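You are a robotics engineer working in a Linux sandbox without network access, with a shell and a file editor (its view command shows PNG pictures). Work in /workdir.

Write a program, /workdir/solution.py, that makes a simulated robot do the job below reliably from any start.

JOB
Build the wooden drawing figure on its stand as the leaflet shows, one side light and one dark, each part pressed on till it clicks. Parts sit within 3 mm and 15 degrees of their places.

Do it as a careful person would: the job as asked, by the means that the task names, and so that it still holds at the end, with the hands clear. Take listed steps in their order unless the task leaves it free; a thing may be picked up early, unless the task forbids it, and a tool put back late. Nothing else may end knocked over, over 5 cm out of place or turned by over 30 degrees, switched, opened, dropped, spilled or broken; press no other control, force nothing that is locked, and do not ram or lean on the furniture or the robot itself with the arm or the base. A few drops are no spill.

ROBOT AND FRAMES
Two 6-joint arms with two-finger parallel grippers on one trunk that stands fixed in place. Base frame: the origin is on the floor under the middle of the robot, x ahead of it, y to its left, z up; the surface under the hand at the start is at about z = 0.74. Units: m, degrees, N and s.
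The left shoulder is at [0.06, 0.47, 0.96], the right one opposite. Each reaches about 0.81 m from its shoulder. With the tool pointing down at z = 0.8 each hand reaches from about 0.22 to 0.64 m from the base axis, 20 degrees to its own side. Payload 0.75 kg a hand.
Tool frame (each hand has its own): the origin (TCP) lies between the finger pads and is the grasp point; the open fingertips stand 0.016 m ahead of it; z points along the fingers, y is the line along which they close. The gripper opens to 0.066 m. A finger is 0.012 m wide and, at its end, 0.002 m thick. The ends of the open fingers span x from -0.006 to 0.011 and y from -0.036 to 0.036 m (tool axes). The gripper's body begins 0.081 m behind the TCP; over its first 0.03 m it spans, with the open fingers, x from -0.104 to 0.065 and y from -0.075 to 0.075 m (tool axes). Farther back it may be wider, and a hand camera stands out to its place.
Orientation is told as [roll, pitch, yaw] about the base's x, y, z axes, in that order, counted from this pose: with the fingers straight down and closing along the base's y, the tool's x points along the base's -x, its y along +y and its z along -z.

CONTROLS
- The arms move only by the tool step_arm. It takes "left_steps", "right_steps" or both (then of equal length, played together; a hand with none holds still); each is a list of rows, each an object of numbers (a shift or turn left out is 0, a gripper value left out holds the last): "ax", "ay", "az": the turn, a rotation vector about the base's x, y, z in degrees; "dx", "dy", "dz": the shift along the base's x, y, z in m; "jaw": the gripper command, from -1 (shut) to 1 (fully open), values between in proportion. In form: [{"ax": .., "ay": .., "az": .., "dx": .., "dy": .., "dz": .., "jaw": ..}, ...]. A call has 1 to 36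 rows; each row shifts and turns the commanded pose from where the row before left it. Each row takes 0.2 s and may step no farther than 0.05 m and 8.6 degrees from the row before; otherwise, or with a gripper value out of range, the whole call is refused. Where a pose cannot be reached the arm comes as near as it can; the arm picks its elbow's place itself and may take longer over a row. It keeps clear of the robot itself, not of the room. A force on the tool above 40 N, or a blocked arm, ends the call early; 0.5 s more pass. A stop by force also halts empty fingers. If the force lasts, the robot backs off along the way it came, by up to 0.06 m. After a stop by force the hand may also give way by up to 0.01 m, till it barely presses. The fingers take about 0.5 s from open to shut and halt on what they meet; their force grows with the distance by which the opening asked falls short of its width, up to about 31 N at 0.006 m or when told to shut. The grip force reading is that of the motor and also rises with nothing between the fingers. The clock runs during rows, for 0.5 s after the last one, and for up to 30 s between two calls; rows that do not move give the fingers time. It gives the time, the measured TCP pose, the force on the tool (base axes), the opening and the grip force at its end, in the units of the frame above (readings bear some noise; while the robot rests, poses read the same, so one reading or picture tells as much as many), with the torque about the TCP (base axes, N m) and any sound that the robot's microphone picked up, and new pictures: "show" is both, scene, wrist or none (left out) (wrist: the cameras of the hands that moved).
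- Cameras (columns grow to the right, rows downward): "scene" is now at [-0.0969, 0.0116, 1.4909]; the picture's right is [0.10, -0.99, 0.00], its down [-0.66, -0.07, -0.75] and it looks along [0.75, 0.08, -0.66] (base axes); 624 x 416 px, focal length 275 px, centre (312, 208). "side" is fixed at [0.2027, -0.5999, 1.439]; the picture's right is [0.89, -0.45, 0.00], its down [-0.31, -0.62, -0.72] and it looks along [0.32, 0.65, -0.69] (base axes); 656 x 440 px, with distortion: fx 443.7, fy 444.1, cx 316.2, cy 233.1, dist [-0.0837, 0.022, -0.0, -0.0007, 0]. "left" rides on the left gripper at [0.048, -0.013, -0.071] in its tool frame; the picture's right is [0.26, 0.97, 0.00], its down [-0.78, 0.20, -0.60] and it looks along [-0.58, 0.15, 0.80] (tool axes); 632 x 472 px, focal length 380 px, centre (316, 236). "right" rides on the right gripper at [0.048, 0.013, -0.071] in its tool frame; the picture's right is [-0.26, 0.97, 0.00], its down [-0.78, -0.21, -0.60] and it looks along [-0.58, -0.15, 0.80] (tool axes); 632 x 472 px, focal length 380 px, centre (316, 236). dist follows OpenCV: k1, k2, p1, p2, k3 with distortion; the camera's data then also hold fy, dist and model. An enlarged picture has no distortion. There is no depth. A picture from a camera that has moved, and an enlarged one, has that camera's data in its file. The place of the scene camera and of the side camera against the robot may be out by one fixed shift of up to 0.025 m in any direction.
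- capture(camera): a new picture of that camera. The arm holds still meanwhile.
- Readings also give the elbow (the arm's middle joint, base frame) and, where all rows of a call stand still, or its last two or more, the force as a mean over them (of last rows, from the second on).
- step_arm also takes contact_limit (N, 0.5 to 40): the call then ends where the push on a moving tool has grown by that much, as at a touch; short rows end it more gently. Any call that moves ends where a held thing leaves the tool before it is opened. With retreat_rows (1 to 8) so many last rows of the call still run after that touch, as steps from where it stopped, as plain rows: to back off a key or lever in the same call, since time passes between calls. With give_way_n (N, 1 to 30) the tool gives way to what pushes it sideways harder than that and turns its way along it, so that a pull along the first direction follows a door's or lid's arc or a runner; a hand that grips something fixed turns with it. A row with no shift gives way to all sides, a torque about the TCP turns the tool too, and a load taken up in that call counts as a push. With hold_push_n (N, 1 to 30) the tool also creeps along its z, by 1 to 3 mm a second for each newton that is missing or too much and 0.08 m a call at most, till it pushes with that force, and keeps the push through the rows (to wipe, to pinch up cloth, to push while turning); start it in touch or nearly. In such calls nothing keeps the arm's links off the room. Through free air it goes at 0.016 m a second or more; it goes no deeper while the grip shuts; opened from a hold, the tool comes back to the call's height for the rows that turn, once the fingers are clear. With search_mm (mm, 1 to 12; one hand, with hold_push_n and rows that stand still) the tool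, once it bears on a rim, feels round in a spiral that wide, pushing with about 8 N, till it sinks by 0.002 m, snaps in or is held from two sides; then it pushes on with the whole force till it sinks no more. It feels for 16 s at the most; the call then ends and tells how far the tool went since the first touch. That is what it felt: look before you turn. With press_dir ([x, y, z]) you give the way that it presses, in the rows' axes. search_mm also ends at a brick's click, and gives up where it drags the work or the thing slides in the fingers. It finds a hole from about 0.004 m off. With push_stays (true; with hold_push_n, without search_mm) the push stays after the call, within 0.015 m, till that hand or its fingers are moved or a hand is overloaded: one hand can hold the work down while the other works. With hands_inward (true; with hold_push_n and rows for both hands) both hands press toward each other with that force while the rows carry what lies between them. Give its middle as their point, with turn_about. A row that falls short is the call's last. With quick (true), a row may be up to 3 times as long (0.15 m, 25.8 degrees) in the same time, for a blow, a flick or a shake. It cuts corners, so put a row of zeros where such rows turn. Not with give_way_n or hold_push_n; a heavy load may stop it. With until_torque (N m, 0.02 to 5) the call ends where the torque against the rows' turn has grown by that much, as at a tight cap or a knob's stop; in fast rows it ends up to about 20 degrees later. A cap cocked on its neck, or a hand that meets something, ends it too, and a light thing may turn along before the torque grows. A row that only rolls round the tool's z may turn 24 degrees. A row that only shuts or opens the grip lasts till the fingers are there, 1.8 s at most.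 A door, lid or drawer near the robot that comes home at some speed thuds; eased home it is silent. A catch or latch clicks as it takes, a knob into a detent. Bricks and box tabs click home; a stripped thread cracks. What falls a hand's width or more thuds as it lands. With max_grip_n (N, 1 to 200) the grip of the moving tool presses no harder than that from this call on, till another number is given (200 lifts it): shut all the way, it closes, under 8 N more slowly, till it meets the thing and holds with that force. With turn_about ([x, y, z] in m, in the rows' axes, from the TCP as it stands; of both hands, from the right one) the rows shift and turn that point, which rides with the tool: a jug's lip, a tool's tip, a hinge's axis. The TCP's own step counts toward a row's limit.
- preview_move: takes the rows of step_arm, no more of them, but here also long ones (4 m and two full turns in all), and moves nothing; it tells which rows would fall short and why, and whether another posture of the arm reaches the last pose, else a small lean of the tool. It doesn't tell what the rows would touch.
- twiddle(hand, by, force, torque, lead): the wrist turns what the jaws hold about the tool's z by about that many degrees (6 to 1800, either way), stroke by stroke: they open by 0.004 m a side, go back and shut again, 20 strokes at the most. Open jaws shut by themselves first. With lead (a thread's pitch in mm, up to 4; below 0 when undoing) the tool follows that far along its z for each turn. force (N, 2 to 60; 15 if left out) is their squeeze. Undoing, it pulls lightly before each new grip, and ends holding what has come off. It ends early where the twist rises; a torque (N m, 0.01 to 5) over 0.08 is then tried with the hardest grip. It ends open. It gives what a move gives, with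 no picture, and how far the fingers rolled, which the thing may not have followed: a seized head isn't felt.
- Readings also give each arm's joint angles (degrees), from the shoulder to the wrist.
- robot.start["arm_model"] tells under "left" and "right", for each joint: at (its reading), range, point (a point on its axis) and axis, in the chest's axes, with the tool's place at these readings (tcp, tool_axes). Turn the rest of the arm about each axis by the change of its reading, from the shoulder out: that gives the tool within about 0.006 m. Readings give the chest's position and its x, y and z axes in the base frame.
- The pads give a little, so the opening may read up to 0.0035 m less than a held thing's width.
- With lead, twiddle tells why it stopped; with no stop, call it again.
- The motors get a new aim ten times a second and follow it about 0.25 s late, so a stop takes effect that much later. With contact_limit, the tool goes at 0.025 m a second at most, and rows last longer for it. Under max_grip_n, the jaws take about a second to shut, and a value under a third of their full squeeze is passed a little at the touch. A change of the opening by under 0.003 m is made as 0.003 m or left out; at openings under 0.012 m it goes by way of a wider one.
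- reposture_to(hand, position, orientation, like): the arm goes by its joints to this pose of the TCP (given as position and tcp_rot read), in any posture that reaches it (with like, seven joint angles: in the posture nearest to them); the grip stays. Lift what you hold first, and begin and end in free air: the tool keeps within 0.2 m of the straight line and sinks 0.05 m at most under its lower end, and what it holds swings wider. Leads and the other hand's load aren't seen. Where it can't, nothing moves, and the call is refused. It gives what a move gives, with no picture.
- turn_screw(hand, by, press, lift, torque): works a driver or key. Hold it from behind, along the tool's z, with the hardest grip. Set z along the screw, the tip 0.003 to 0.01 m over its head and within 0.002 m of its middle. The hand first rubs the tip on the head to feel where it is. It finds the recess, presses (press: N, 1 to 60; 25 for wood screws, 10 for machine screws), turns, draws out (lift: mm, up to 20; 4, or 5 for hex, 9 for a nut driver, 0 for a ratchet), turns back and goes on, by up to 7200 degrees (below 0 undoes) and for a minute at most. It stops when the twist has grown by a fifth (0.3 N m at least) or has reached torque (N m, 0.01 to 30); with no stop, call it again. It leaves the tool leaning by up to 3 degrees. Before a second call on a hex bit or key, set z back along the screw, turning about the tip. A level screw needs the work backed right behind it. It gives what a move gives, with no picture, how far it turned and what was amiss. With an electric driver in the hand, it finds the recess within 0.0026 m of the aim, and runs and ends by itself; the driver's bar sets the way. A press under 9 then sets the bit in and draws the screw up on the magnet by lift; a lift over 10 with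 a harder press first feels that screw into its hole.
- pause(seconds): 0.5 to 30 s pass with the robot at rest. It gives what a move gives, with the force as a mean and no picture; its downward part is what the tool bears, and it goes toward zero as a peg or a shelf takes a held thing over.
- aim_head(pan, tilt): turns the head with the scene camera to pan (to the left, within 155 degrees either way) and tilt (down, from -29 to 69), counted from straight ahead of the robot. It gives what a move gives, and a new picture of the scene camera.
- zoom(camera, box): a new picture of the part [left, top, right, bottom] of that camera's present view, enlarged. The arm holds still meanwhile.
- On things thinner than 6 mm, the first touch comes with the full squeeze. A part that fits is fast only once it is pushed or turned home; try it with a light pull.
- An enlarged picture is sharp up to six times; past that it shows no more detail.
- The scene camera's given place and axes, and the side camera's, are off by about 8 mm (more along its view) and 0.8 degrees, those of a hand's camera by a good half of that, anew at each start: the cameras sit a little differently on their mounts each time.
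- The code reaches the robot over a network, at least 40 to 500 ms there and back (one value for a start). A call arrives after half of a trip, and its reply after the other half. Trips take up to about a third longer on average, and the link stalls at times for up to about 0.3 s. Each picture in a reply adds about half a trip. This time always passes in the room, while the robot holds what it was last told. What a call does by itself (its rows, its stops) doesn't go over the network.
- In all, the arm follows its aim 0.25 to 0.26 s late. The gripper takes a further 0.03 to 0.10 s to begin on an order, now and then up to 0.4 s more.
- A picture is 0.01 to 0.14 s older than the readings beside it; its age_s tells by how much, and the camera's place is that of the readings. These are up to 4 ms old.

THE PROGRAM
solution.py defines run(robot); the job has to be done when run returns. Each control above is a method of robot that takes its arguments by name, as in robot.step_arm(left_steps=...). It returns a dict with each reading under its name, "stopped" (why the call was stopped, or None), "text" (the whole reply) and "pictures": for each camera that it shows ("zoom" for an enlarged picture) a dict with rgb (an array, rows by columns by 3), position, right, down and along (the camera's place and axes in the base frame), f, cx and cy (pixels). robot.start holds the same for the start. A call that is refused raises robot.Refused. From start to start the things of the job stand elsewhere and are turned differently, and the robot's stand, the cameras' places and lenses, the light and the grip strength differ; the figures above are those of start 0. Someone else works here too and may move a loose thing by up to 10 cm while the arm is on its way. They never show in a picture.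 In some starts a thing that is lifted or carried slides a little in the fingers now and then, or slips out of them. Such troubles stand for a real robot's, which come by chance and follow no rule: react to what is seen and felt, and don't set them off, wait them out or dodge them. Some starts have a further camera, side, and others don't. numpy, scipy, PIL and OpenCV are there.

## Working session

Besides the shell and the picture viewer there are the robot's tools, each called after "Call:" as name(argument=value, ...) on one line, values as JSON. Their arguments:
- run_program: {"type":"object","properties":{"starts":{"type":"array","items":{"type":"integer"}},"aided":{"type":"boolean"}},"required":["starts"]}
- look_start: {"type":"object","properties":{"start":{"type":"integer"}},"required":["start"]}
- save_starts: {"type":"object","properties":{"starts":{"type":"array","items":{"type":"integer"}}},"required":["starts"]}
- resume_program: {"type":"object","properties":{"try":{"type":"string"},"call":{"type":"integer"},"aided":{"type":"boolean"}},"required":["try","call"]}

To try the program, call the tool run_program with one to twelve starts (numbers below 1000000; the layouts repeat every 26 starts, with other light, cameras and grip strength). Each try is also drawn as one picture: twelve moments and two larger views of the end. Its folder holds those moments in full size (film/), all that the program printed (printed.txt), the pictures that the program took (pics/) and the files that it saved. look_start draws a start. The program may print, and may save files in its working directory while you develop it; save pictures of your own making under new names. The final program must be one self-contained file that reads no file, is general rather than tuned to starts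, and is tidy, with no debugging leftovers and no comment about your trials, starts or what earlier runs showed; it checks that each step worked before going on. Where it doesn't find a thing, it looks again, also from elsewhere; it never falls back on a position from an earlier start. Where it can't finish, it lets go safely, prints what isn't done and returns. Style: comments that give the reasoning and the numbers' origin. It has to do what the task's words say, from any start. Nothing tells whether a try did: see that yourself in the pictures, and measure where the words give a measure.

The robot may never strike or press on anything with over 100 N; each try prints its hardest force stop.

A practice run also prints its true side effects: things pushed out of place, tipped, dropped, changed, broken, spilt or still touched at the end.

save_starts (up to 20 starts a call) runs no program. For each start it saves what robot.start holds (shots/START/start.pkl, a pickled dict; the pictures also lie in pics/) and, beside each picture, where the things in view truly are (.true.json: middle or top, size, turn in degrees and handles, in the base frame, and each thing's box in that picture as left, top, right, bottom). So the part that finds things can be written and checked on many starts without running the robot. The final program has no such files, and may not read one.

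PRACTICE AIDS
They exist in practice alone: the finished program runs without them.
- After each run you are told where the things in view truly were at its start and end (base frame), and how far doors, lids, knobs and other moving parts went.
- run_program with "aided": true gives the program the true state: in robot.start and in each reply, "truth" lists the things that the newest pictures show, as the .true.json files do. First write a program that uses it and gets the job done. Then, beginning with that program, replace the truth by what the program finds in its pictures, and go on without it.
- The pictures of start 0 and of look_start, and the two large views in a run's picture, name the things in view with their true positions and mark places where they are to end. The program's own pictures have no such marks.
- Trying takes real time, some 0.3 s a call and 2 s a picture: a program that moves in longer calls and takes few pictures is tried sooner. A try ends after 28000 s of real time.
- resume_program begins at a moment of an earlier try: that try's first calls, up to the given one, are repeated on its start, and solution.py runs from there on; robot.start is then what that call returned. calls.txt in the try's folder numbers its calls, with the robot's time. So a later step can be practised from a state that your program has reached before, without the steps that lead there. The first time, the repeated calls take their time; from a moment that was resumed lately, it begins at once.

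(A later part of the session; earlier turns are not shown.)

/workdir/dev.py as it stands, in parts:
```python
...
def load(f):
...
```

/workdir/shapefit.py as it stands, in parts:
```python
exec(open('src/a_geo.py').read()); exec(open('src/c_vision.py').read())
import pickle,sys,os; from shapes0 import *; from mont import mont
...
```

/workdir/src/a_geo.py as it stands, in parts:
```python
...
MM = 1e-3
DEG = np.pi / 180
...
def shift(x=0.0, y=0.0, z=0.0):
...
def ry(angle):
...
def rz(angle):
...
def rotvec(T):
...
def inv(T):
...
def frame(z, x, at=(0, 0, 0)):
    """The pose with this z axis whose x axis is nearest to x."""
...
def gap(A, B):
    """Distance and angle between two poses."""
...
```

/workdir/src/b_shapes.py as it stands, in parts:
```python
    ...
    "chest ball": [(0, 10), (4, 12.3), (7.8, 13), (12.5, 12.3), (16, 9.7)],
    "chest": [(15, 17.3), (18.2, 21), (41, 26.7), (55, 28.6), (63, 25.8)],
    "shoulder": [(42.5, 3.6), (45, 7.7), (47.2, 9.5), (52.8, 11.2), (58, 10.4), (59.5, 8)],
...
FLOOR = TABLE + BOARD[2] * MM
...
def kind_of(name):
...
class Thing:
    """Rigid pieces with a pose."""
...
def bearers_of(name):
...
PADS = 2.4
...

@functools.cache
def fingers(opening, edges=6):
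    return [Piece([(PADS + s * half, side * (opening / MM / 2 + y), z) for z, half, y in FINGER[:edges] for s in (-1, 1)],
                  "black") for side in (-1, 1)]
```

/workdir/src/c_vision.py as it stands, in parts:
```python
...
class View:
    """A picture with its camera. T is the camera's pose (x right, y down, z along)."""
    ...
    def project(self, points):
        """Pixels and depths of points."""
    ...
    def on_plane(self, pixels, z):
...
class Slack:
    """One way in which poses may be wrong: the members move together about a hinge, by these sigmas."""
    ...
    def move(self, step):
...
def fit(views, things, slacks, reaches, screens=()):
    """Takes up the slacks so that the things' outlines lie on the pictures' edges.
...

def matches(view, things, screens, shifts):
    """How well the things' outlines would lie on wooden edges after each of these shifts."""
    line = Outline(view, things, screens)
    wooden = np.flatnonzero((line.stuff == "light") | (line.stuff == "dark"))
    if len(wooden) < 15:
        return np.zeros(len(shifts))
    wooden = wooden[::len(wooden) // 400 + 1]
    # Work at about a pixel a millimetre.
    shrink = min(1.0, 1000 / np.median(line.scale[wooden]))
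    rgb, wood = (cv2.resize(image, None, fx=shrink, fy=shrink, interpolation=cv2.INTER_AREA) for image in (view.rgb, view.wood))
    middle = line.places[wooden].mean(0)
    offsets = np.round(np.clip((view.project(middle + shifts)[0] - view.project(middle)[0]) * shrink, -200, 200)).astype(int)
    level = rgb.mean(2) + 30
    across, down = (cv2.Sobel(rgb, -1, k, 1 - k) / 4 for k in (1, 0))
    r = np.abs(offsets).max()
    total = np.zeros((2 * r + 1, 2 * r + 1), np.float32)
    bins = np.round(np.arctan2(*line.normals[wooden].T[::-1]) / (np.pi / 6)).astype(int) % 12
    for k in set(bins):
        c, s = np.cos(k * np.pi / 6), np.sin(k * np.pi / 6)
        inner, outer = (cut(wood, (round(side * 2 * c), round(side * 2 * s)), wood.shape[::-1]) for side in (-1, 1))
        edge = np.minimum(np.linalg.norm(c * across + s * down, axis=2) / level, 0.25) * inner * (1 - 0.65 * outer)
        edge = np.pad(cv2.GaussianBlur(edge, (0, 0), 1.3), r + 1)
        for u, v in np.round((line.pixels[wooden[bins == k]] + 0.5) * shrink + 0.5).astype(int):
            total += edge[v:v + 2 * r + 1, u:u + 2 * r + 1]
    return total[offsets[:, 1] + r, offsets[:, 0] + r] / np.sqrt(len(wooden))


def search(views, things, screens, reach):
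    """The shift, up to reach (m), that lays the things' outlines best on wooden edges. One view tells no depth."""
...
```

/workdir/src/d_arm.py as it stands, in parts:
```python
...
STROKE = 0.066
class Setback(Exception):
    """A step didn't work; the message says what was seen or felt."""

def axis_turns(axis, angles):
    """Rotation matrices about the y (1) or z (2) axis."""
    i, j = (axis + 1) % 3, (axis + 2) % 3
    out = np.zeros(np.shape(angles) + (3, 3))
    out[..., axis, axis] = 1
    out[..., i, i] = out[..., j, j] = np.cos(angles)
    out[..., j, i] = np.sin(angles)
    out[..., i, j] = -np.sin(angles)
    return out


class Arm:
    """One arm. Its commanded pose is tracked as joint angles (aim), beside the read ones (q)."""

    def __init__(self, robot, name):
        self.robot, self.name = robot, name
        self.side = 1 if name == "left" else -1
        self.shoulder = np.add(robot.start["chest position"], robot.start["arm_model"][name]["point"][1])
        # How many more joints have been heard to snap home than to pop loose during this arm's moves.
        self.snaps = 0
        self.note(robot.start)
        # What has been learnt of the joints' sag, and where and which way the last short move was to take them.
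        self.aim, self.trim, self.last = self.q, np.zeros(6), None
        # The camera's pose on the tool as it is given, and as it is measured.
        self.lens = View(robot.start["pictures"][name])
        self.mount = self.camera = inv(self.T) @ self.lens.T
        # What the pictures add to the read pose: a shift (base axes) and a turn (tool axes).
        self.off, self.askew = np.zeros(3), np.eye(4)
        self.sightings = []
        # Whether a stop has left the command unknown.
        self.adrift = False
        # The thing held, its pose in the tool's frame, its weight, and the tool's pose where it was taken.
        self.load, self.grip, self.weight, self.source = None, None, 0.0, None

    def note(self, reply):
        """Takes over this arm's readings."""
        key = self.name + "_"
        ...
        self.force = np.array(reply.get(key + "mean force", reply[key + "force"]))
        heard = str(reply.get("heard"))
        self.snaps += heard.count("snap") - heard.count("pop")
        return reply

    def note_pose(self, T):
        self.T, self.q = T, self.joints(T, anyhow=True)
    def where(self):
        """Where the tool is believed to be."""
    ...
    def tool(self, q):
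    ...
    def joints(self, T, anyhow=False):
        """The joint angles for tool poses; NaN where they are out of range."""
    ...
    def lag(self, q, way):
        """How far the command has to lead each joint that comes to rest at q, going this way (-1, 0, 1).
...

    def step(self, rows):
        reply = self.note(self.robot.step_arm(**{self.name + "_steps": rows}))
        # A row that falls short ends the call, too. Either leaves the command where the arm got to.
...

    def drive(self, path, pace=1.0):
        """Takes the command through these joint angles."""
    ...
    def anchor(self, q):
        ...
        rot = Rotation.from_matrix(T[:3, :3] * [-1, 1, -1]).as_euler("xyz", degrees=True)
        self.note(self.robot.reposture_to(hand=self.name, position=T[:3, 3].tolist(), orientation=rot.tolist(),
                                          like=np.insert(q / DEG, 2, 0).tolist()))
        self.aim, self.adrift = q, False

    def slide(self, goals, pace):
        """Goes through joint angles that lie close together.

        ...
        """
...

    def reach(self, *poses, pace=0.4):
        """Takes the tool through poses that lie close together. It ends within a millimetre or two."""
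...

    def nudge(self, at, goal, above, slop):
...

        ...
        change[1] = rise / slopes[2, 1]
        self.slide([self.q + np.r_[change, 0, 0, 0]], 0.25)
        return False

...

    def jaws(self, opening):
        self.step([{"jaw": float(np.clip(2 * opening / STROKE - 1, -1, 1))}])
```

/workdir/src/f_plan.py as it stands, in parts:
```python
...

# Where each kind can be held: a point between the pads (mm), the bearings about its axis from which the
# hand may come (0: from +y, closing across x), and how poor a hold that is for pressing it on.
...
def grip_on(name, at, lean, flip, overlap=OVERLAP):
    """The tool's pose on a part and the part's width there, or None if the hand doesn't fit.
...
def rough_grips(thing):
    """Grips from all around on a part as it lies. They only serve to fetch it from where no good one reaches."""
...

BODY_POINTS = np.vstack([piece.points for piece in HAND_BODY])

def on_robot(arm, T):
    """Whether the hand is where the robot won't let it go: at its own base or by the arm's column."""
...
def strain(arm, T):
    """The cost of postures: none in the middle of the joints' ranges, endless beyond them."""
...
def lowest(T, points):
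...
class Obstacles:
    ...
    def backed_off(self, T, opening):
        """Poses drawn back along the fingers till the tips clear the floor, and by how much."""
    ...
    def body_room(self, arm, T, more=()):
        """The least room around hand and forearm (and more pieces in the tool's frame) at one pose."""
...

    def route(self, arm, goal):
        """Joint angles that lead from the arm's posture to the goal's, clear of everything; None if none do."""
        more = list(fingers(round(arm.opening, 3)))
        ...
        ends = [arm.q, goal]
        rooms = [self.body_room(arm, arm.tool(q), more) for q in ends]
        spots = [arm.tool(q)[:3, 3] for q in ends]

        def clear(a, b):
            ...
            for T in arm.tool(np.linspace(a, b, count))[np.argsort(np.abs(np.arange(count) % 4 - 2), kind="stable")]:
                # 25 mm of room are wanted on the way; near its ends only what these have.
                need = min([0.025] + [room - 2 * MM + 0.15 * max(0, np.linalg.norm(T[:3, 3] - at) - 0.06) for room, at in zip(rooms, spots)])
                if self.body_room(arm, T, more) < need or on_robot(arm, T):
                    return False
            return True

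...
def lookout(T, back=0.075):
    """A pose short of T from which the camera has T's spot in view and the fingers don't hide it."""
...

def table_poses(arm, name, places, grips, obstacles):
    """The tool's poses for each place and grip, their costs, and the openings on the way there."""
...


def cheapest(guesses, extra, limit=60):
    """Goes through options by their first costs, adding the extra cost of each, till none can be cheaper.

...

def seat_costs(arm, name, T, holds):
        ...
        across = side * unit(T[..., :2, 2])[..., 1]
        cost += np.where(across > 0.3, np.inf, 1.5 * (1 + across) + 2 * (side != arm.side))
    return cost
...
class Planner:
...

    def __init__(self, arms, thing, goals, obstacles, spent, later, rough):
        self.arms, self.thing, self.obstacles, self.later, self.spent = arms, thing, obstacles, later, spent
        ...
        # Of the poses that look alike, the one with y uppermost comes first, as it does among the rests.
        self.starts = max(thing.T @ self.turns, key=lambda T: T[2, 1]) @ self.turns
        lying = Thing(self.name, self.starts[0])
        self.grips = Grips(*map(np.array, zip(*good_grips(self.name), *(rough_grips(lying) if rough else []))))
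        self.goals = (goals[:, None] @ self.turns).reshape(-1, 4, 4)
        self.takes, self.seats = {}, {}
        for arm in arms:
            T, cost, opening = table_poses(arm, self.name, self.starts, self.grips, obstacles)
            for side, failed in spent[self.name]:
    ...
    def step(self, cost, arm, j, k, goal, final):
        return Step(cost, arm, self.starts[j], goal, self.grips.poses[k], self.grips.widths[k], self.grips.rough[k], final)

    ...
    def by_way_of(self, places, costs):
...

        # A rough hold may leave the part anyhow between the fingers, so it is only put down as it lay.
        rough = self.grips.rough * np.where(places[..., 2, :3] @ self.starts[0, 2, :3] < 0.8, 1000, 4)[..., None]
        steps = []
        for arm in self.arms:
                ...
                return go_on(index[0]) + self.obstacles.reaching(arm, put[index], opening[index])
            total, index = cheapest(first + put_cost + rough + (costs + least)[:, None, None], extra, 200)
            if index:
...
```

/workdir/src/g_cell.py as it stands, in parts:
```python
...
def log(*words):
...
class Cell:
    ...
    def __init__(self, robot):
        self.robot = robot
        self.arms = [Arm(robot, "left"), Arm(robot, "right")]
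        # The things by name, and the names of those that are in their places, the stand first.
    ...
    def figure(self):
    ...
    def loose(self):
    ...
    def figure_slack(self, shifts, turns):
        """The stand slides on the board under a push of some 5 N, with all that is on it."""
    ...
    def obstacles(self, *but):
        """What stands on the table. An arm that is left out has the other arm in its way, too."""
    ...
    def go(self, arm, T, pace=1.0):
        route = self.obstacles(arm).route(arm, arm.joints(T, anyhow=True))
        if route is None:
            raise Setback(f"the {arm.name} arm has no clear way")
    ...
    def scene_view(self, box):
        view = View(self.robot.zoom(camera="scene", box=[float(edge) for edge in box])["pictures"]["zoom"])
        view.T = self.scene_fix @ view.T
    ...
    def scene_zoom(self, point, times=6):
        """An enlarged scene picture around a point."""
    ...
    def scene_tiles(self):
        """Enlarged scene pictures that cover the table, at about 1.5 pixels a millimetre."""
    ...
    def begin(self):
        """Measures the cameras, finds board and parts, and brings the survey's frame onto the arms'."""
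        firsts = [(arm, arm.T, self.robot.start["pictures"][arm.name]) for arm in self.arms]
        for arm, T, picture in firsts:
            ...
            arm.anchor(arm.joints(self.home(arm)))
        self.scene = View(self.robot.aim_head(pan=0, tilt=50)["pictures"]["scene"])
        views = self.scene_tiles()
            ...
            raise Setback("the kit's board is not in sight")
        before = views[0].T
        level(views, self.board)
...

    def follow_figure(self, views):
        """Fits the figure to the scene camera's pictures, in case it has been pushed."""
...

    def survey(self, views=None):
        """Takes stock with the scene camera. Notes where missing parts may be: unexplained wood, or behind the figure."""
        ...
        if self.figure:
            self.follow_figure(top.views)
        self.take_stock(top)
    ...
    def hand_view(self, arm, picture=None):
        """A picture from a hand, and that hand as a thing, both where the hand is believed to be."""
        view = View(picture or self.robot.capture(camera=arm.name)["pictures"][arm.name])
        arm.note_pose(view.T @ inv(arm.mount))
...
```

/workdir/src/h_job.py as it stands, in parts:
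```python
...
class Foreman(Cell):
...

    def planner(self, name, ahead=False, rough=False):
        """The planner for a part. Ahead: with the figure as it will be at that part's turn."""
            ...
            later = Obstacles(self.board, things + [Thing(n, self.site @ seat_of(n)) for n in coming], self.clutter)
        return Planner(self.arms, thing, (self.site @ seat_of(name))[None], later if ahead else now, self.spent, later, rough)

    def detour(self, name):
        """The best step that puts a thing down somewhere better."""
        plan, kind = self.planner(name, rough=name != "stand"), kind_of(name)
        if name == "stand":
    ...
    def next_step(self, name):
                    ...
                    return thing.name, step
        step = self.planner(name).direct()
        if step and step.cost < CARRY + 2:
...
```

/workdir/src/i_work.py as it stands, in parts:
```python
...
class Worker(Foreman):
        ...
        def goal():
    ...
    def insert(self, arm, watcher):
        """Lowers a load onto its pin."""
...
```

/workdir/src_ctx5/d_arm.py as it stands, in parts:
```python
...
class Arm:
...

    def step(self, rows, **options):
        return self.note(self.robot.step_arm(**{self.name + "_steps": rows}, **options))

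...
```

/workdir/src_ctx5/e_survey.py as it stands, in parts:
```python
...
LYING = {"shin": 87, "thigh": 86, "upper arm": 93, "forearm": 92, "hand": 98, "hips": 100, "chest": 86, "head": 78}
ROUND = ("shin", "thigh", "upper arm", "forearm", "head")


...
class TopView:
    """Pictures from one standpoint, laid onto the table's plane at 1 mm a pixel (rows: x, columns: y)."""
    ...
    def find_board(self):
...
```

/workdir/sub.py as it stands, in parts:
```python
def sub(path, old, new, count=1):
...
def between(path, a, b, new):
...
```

```bash
cd /workdir; ls shots/3/pics; python3 -c "
import json
for t in json.load(open('shots/3/pics/000_scene.true.json'))[:40]: print({k:v for k,v in t.items() if k!='box'})" | cut -c1-260; cat mkstates.py; ls states
```

```text
000_left.json
000_left.png
000_left.true.json
000_right.json
000_right.png
000_right.true.json
000_scene.json
000_scene.png
000_scene.true.json
000_side.json
000_side.png
000_side.true.json
from dev import *
from st import T as TR
for s,run in [(s,'012' if s in (1,4) else '004') for s in map(int,sys.argv[1:])]:
    V=[View(load(f)) for f in sorted(glob.glob(f'runs/{run}_start{s}/pics/*zoom.png'))]
    board=TopView(V).find_board(); level(V,board); top=TopView(V); F=top.find(['stand']+ORDER,board)
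    m=np.median([t.centre-TR[s]['weighted figure stand' if n=='stand' else n]['centre'] for n,t in F.items() if n!='stand'],0)*(1,1,0); B=shift(*-m)
    d={n:t.centre-TR[s]['weighted figure stand' if n=='stand' else n]['centre']-m for n,t in F.items()}
    print(s,'missing',[n for n in ORDER if n not in F],' '.join('%s:%.2f/%.2f/%d,%d/%d'%(n,t.score,t.merit,np.linalg.norm(d[n][:2])/MM,d[n][2]/MM,angle(t.T[:3,2],UP)/DEG-TR[s]['weighted figure stand' if n=='stand' else n]['tilt']) for n,t in F.items() if t.merit<1.4 or np.linalg.norm(d[n])>.009))
    os.makedirs(f'states/start{s}',exist_ok=True)
    c=Cell(Fake(s))
    pickle.dump(dict(things={n:B@t.T for n,t in F.items()},board=B@board.T,clutter=apply(B,top.clutter(board,F.values())),fix=np.eye(4),built=[],
      arms={a.name:dict(aim=a.joints(c.home(a)),q=a.joints(c.home(a))) for a in c.arms}),open(f'states/start{s}/state.pkl','wb'))
start1
start10
start11
start12
start14
start16
start2
start4
start5
start7Traceback (most recent call last):
  File "<string>", line 3, in <module>
    for t in json.load(open('shots/3/pics/000_scene.true.json'))[:40]: print({k:v for k,v in t.items() if k!='box'})
             ~~~~~~~~~~~~~~~~~~~~~~~~~~~~~~~~~~~~~~~~~~~~~~~~~~~^^^^^
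KeyError: slice(None, 40, None)
```

```bash
cd /workdir; cat > t6.py <<'E'
import re,glob,sys
def short(n): return ''.join(w[:2] for w in n.split()) if 'fore' not in n else n[:2] + 'fa'
for f in sorted(glob.glob(sys.argv[1]+'/log.txt')):
    name=None; out=[]
    for l in open(f):
        w=l.split()
        if len(w)<4: continue
        if w[3]=='STEP':
            name=short(re.search(r'STEP (.*?) (left|right)',l).group(1)); out.append('| '+name)
        elif name and w[3]=='look':
            m=re.search(' '+name+r':(\S+)',l); out.append(m.group(1)[1:] if m else '--')
        elif name and w[3]=='closed': out.append('c%s/%s'%(w[4][:4],w[5][:4])); 
        elif name and w[3]=='held': m=re.search(' '+name+r':(\S+)',l); out.append('h'+(m.group(1) if m else '--')); name=None
    print(f[5:-8],' '.join(out))
E
python3 t6.py 'runs/03[01]*'
```

```text
030_start4 
030_start9 
031_start16 | lifo .77 .69 .69 c0.00/42.3
031_start4 | lifo .69 .74 .55 c42.8/43.7 h0.67 | lifo .82 .82 .82 c16.2/17.4 h0.77 | dafo .66 .71 .70 c42.8/42.7 h0.82 | dafo .78 .68 .56 c42.8/43.6 h0.76 | dafo .63 .53 .54 c15.8/17.4 h0.66 | daha .85 .82 .88 c0.00/31.8 | hi .94 .92 .93 c59.8/60.1 h0.94 | liupar .92 .93 .91 c13.7/15.2 h0.60 | lish .91 .91 .89 c15.1/14.9 h0.86 | dash
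031_start9 | lifo .83 .05 .04 c0.00/43.0 | lifo .83 .87 .75 c42.6/42.7 h0.88 | lifo .80 .85 .85 c42.8/43.6 h0.78 | lifo .81 .80 .76 c16.2/17.4 h0.80 | dafo .87 .65 .56 c42.6/43.6 h0.65 | dafo .74 .68 .59 c16.2/17.4 h0.74 | daha .88 .88 .84 c0.00/31.6 | lish .92 .93 .92 c15.3/14.9 h0.89 | dash .92 .90 .87 c15.1/14.9 h0.88 | lith .90 .92 .91 c18.9/19.3 h0.93 | dath .88 .92 .92 c19.1/19.1 h0.88 | hi .91 .88 .87 c60.7/60.3 h0.80 | ch .78 .76 .72 c43.5/46.7 h0.76 | ch .69 .66 .72 c30.9/30.5 h0.66 | he .80 .86 .85 c27.5/27.4 h0.74 | liupar .83 .73 .75 c13.7/15.4 h0.68
```

```bash
cd /workdir; cp -r src src_ctx6; cat sub.py; cat > /tmp/ed.py <<'E'
import sys; sys.path.insert(0,'/workdir')
from sub import *
sub('b_shapes.py','(55, 28.6), (63, 25.8)]','(55, 28.6), (61.6, 26.1), (64, 13)]')
# ---- arms
sub('d_arm.py','''def axis_turns(axis, angles):''','''class Link:
    """Calls the robot's controls, and counts how many more joints are heard to snap home than to pop loose."""

    def __init__(self, robot):
        self.robot, self.start, self.snaps = robot, robot.start, 0

    def __call__(self, control, **arguments):
        try:
            reply = getattr(self.robot, control)(**arguments)
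        except self.robot.Refused as refusal:
            raise Setback(f"{control} was refused ({refusal})") from refusal
        heard = str(reply.get("heard"))
        self.snaps += heard.count("snap") - heard.count("pop")
        return reply


def axis_turns(axis, angles):''')
between('d_arm.py','''    def __init__(self, robot, name):''','''        # The camera's pose on the tool''','''    def __init__(self, link, name):
        self.link, self.name = link, name
        self.side = 1 if name == "left" else -1
        self.shoulder = np.add(link.start["chest position"], link.start["arm_model"][name]["point"][1])
        self.note(link.start)
        # Where the last move was to take the joints, and what has been learnt of their sag.
        self.aim, self.goal, self.trim = self.q, self.q, np.zeros(6)
''')
sub('d_arm.py','View(robot.start["pictures"][name])','View(link.start["pictures"][name])')
sub('d_arm.py','''        heard = str(reply.get("heard"))
        self.snaps += heard.count("snap") - heard.count("pop")
        return reply

    def note_pose''','''        return reply

    def note_pose''')
sub('d_arm.py','''    def step(self, rows):
        reply = self.note(self.robot.step_arm(**{self.name + "_steps": rows}))''','''    def step(self, rows, **options):
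        reply = self.note(self.link("step_arm", **{self.name + "_steps": rows}, **options))''')
sub('d_arm.py','''self.note(self.robot.reposture_to(hand=self.name, position=T[:3, 3].tolist(), orientation=rot.tolist(),
                                          like=np.insert(q / DEG, 2, 0).tolist()))''','''self.note(self.link("reposture_to", hand=self.name, position=T[:3, 3].tolist(), orientation=rot.tolist(),
                            like=np.insert(q / DEG, 2, 0).tolist()))''')
between('d_arm.py','''    def slide(self, goals, pace):''','''    def reach(self''','''    def slide(self, goals, pace, turning=1):
        """Goes through joint angles that lie close together.

        A joint that turns back first has to take up its friction. That is done on the spot, or else
        the joints would set off one after the other and swing the tool some millimetres aside. A joint
        that is to stay is aimed at the middle of its friction, where it sticks.
        """
        path, q = [], self.q
        for self.goal in goals:
            way = np.sign(self.goal - q) * (np.abs(self.goal - q) > 0.02 * DEG) * turning
            lead = self.lag(self.goal, way)
            path += [q + lead, self.goal + lead]
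            q = self.goal
        self.drive(path, pace)
        # Each call scatters by 0.1 to 0.3 degrees a joint, so little of one miss is taken for a steady one.
        # A miss of over 4 mm comes from a touch.
        if gap(self.T, self.tool(q))[0] < 4 * MM:
            self.trim = np.clip(self.trim + 0.15 * np.abs(way) * np.clip(q - self.q, -0.4 * DEG, 0.4 * DEG), -0.5 * DEG, 0.5 * DEG)

''')
sub('d_arm.py','''self.slide([self.q + np.r_[change, 0, 0, 0]], 0.25)''','''self.slide([np.r_[self.q[:3] + change, self.goal[3:]]], 0.25, (1, 1, 1, 0, 0, 0))''')
sub('d_arm.py','''    def jaws(self, opening):
        self.step([{"jaw": float(np.clip(2 * opening / STROKE - 1, -1, 1))}])
''','''    def jaws(self, opening):
        self.step([{"jaw": float(np.clip(2 * opening / STROKE - 1, -1, 1))}])

    def shut(self):
        """Closes the fingers gently, so that the part settles between them and doesn't shoot off; then squeezes."""
        self.step([{"jaw": -1}, {}, {}], max_grip_n=5)
        self.step([{"jaw": -1}, {}], max_grip_n=200)
''')
# ---- plan
between('f_plan.py','# Where each kind can be held','@functools.cache\ndef skin','''# Where each kind can be held: a point between the pads (mm); the bearings about its axis from which the
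# hand may come (0: from +y, closing across x); how poor a hold that is for pressing it on; whether the
# fingers square the part if they meet it askew; and whether they close along its axis instead.
Hold = collections.namedtuple("Hold", "point bearings cost squares endwise", defaults=(True, False))
HOLDS = {
    "foot": [Hold((0, -10, 8.5), (90, 270), np.inf, False), Hold((0, -12, 8.5), (0, 180), 0),
             Hold((0, -14, 7), (90, 270), np.inf, True, True)],
    "shin": [Hold((0, 0, 30), (0,), 0), Hold((0, 0, 42), (0,), 1), Hold((0, 0, 20), (0,), 0.5)],
    "thigh": [Hold((0, 0, 32), (0,), 0), Hold((0, 0, 46), (0,), 1), Hold((0, 0, 22), (0,), 0.5)],
    "upper arm": [Hold((0, 0, 26), (0,), 0), Hold((0, 0, 36), (0,), 0.7)],
    "forearm": [Hold((0, 0, 21), (0,), 0), Hold((0, 0, 28), (0,), 0.7)],
    "hand": [Hold((0, 0, 22), (0, 90), 0)],
    "head": [Hold((0, 0, 29), (0,), 0)],
    "hips": [Hold((0, 0, 13), (0,), 0, False), Hold((0, 0, 13), (90,), 0),
             Hold((-13, 0, 16), (0,), np.inf, True, True), Hold((13, 0, 16), (0,), np.inf, True, True)],
    "chest": [Hold((0, 0, 28), (0, 180), 0, False), Hold((0, 0, 22), (0, 180), 0.5, False), Hold((0, 0, 50), (90, 270), 1)],
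    "stand": [Hold((0, 0, 140), range(0, 360, 15), 0, False)],
}
# How far the hand may lean from square to the part's axis, over its pin.
LEANS = (-53, -46, -40, -28, -15, 0, 10, 20, 28, 34, 40, 46, 53, 60, 75, 90)
# How far askew, about the upright, the fingers may meet a part that can't be reached squarely.
TWISTS = np.array([0, 12, -12]) * DEG
# The fingers come down this much wider than the part.
CLEARANCE = 13 * MM
# How far the fingertips reach past the point held. A foot is pressed on with less, to keep them above its sole.
OVERLAP, SHORT_OVERLAP = 9 * MM, 4.5 * MM
# The middle of what the fingertips hold, in the tool's frame.
PINCH = shift(PADS * MM, 0, 8 * MM)

Grips = collections.namedtuple("Grips", "poses widths overlaps costs squares")
# One carry: the part's pose before and after it, the tool's pose on the part, and the part's width there.
Step = collections.namedtuple("Step", "cost arm start goal grip width twist final")


''')
between('f_plan.py','''@functools.cache
def good_grips''','BODY_POINTS =','''@functools.cache
def grips_on(name):
    """The grips that hold a part squarely, with their costs for pressing it on."""
    out = []
    for hold in HOLDS[kind_of(name)]:
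        for bearing, lean, flip in itertools.product(hold.bearings, LEANS, (False, True)):
            at = shift(*np.multiply(hold.point, MM)) @ rz(bearing * DEG) @ ry(hold.endwise * np.pi / 2)
            # A hand that leans little leaves the joint in view; unflipped, its own camera sees the joint too.
            pressing = hold.cost + ((lean - 20) / 30) ** 2 + 0.5 * flip if lean > -20 else np.inf
            if name == "stand":
                pressing = ((lean - 70) / 30) ** 2 if lean > 20 else np.inf
            for overlap, cost in [(OVERLAP, pressing)] if "foot" not in name else [(OVERLAP, np.inf), (SHORT_OVERLAP, pressing)]:
                if (overlap == OVERLAP or cost < np.inf) and (grip := grip_on(name, at, lean, flip, overlap)):
                    out.append((*grip, cost, hold.squares))
    return Grips(*map(np.array, zip(*out)))


def twisted(T, angles):
    """Tool poses turned about the upright through their fingertips."""
    rot = axis_turns(2, angles + np.zeros(T.shape[:-2]))
    T = T @ PINCH
    T[..., :3, :3] = rot @ T[..., :3, :3]
    return T @ inv(PINCH)


def opening_for(width, twist):
    return np.minimum(width + CLEARANCE + 20 * MM * np.abs(twist), STROKE)


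''')
between('f_plan.py','def table_poses','def cheapest','''def table_poses(arm, name, places, grips, obstacles, twists=0.0):
    """The tool's poses for each place and grip, their costs, and the openings on the way there."""
    T = twisted(places[..., None, :, :] @ grips.poses, twists)
    opening = opening_for(grips.widths, twists + np.zeros(T.shape[:-2]))
    down = -T[..., 2, 2]
    T, back = obstacles.backed_off(T, opening)
    # How far the tips still reach past the part's middle. Along a slim part, a leaning fingertip's corner counts, too.
    corner = 2 * MM if kind_of(name) in ("foot", "head") else 5 * MM
    overlap = grips.overlaps - back + corner * np.minimum(np.abs(T[..., 2, 0]) / np.maximum(down, 0.05), 1)
    cost = np.where(twists == 0, 0, np.where(grips.squares, 4, np.inf)) + np.zeros(back.shape)
    fair = np.isfinite(cost) & (overlap > 1.5 * MM) & (down > 0.05) & (lowest(T, BODY_POINTS) > FLOOR + 6 * MM)
    skew = np.arcsin(np.clip(T[fair][:, 2, 1], -1, 1))
    cost[fair] += (strain(arm, T[fair]) + np.minimum(strain(arm, lookout(T[fair])), 20) + (skew / (12 * DEG)) ** 2
                   + (np.clip(5.5 * MM - overlap[fair], 0, None) / (1.2 * MM)) ** 2)
    return T, np.where(fair, cost, np.inf), opening


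''')
sub('f_plan.py','''        cost += np.where(across > 0.3, np.inf, 1.5 * (1 + across) + 2 * (side != arm.side))''',
'''        weight = 3 if kind_of(name) in LIMBS else 1
        cost += np.where(across > 0.3, np.inf, weight * (1.5 * (1 + across) + 2 * (side != arm.side)))''')
sub('e_survey.py','''ROUND = ("shin", "thigh", "upper arm", "forearm", "head")''','''ROUND = ("shin", "thigh", "upper arm", "forearm", "head")
LIMBS = ("shin", "thigh", "upper arm", "forearm", "hand")''')
sub('f_plan.py','spent, later, rough):','spent, later):')
sub('f_plan.py','''        self.starts = max(thing.T @ self.turns, key=lambda T: T[2, 1]) @ self.turns
        lying = Thing(self.name, self.starts[0])
        self.grips = Grips(*map(np.array, zip(*good_grips(self.name), *(rough_grips(lying) if rough else []))))
''','''        self.starts = np.tile(max(thing.T @ self.turns, key=lambda T: T[2, 1]) @ self.turns, (len(TWISTS), 1, 1))
        self.twists, self.grips = np.repeat(TWISTS, len(self.turns)), grips_on(self.name)
''')
sub('f_plan.py','self.starts, self.grips, obstacles)','self.starts, self.grips, obstacles, self.twists[:, None])')
sub('f_plan.py','self.grips.rough[k], final','self.twists[j], final')
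sub('f_plan.py','''        # A rough hold may leave the part anyhow between the fingers, so it is only put down as it lay.
        rough = self.grips.rough * np.where(places[..., 2, :3] @ self.starts[0, 2, :3] < 0.8, 1000, 4)[..., None]
''','')
sub('f_plan.py','first + put_cost + rough + (costs','first + put_cost + (costs')
sub('f_plan.py','''    def route(self, arm, goal):
        """Joint angles that lead from the arm's posture to the goal's, clear of everything; None if none do."""''','''    def route(self, arm, goal, wanted):
        """Joint angles that lead from the arm's posture to the goal's with the room wanted; None if none do."""''')
sub('f_plan.py','''                # 25 mm of room are wanted on the way; near its ends only what these have.
                need = min([0.025] + [room - 2 * MM + 0.15 * max(0, np.linalg.norm(T[:3, 3] - at) - 0.06) for room, at in zip(rooms, spots)])
                if self.body_room(arm, T, more) < need or on_robot(arm, T):
                    return False
''','''                # Near its ends, the way needs only the room that these have.
                far = np.linalg.norm(T[:3, 3] - spots, axis=1)
                need = min(wanted, *(rooms - 2 * MM + 0.15 * np.maximum(0, far - 0.06)))
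                if self.body_room(arm, T, more) < need or on_robot(arm, T) and not (cornered & (far < 0.05)).any():
                    return False
''')
sub('f_plan.py','''        rooms = [self.body_room(arm, arm.tool(q), more) for q in ends]
        spots = [arm.tool(q)[:3, 3] for q in ends]
''','''        poses = arm.tool(np.array(ends))
        rooms, spots, cornered = np.array([self.body_room(arm, T, more) for T in poses]), poses[:, :3, 3], on_robot(arm, poses)
''')
sub('h_job.py','ahead=False, rough=False):','ahead=False):')
sub('h_job.py','self.spent, later, rough)','self.spent, later)')
sub('h_job.py','self.planner(name, rough=name != "stand")','self.planner(name)')
# ---- cell
sub('g_cell.py','''        self.robot = robot
        self.arms = [Arm(robot, "left"), Arm(robot, "right")]''','''        self.link = Link(robot)
        self.arms = [Arm(self.link, "left"), Arm(self.link, "right")]''')
sub('g_cell.py','''        route = self.obstacles(arm).route(arm, arm.joints(T, anyhow=True))
''','''        obstacles, goal = self.obstacles(arm), arm.joints(T, anyhow=True)
        route = obstacles.route(arm, goal, 0.025) or obstacles.route(arm, goal, 0.01)
''')
sub('g_cell.py','self.robot.zoom(camera="scene", box','self.link("zoom", camera="scene", box')
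sub('g_cell.py','self.robot.start["pictures"]','self.link.start["pictures"]')
sub('g_cell.py','self.robot.capture(camera=arm.name)','self.link("capture", camera=arm.name)')
between('g_cell.py','        self.scene = View(self.robot.aim_head','        before = views[0].T','''        for pan, tilt in ((0, 50), (15, 45), (-15, 55)):
            self.scene = View(self.link("aim_head", pan=pan, tilt=tilt)["pictures"]["scene"])
            views = self.scene_tiles()
            if board := TopView(views).find_board():
                self.board = board
                break
        else:
            raise Setback("the kit's board is not in sight")
''')
between('g_cell.py','    def follow_figure(self, views):','    def survey(','''    def follow_figure(self):
        """Fits the figure to a scene picture, in case it has been pushed. Forgets parts that have come off."""
        start, tried = [thing.T for thing in self.figure], []
        at = self.figure[0].centre
        view = self.scene_zoom((at + self.figure[-1].centre) / 2, 3)
        for yaw in (None, 0, 15, -15, 35, -35):
            for thing, T in zip(self.figure, start):
                thing.T = T
            if yaw is not None:
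                slack = self.figure_slack(10, 10)
                slack.move(np.r_[0, 0, 0, 0, 0, yaw * DEG])
                pixel = view.project(at + search([view], self.figure, [], 0.11))[0]
                slack.move(np.r_[(view.on_plane(pixel, at[2]) - at) @ slack.hinge[:3, :3], 0, 0, 0])
            fit([view], self.figure, [self.figure_slack(5, 8), Slack([view], shift(*at), 0.3, 0.3)], (6, 4, 3, 2, 1.5, 1), self.loose)
            tried.append((mean_score(self.figure), [(thing.T, thing.score, thing.seen) for thing in self.figure]))
            log("figure", view, self.figure, self.loose, yaw, tried[-1][0], self.figure[0].T[:3, 3] / MM, rotvec(self.figure[0].T) / DEG)
            if tried[-1][0] > 0.6:
                break
        score, found = max(tried, key=lambda entry: entry[0])
        for thing, T, entry in zip(self.figure, start, found):
            thing.T, thing.score, thing.seen = entry if score > 0.4 else (T, 0, 0)
        for thing in self.figure[:0:-1]:
            if thing.seen > 25 and thing.score < 0.2 and not any(thing.name in bearers_of(name) for name in self.built):
                self.built.remove(thing.name)
                del self.things[thing.name]
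        self.link.snaps = min(self.link.snaps, len(self.built) - 1)

''')
sub('g_cell.py','self.follow_figure(top.views)','self.follow_figure()')
sub('c_vision.py','''def matches(view''','''def mean_score(things):
    return np.average([thing.score for thing in things], weights=[thing.seen + 1 for thing in things])


def matches(view''')
E
python3 /tmp/ed.py
```

```text
def sub(path, old, new, count=1):
    path='/workdir/src/'+path; s=open(path).read()
    assert old in s, (path, old[:70])
    open(path,'w').write(s.replace(old,new,count))
def between(path, a, b, new):
    path='/workdir/src/'+path; s=open(path).read()
    i=s.index(a); j=s.index(b,i) if b else len(s)
    open(path,'w').write(s[:i]+new+s[j:])
```

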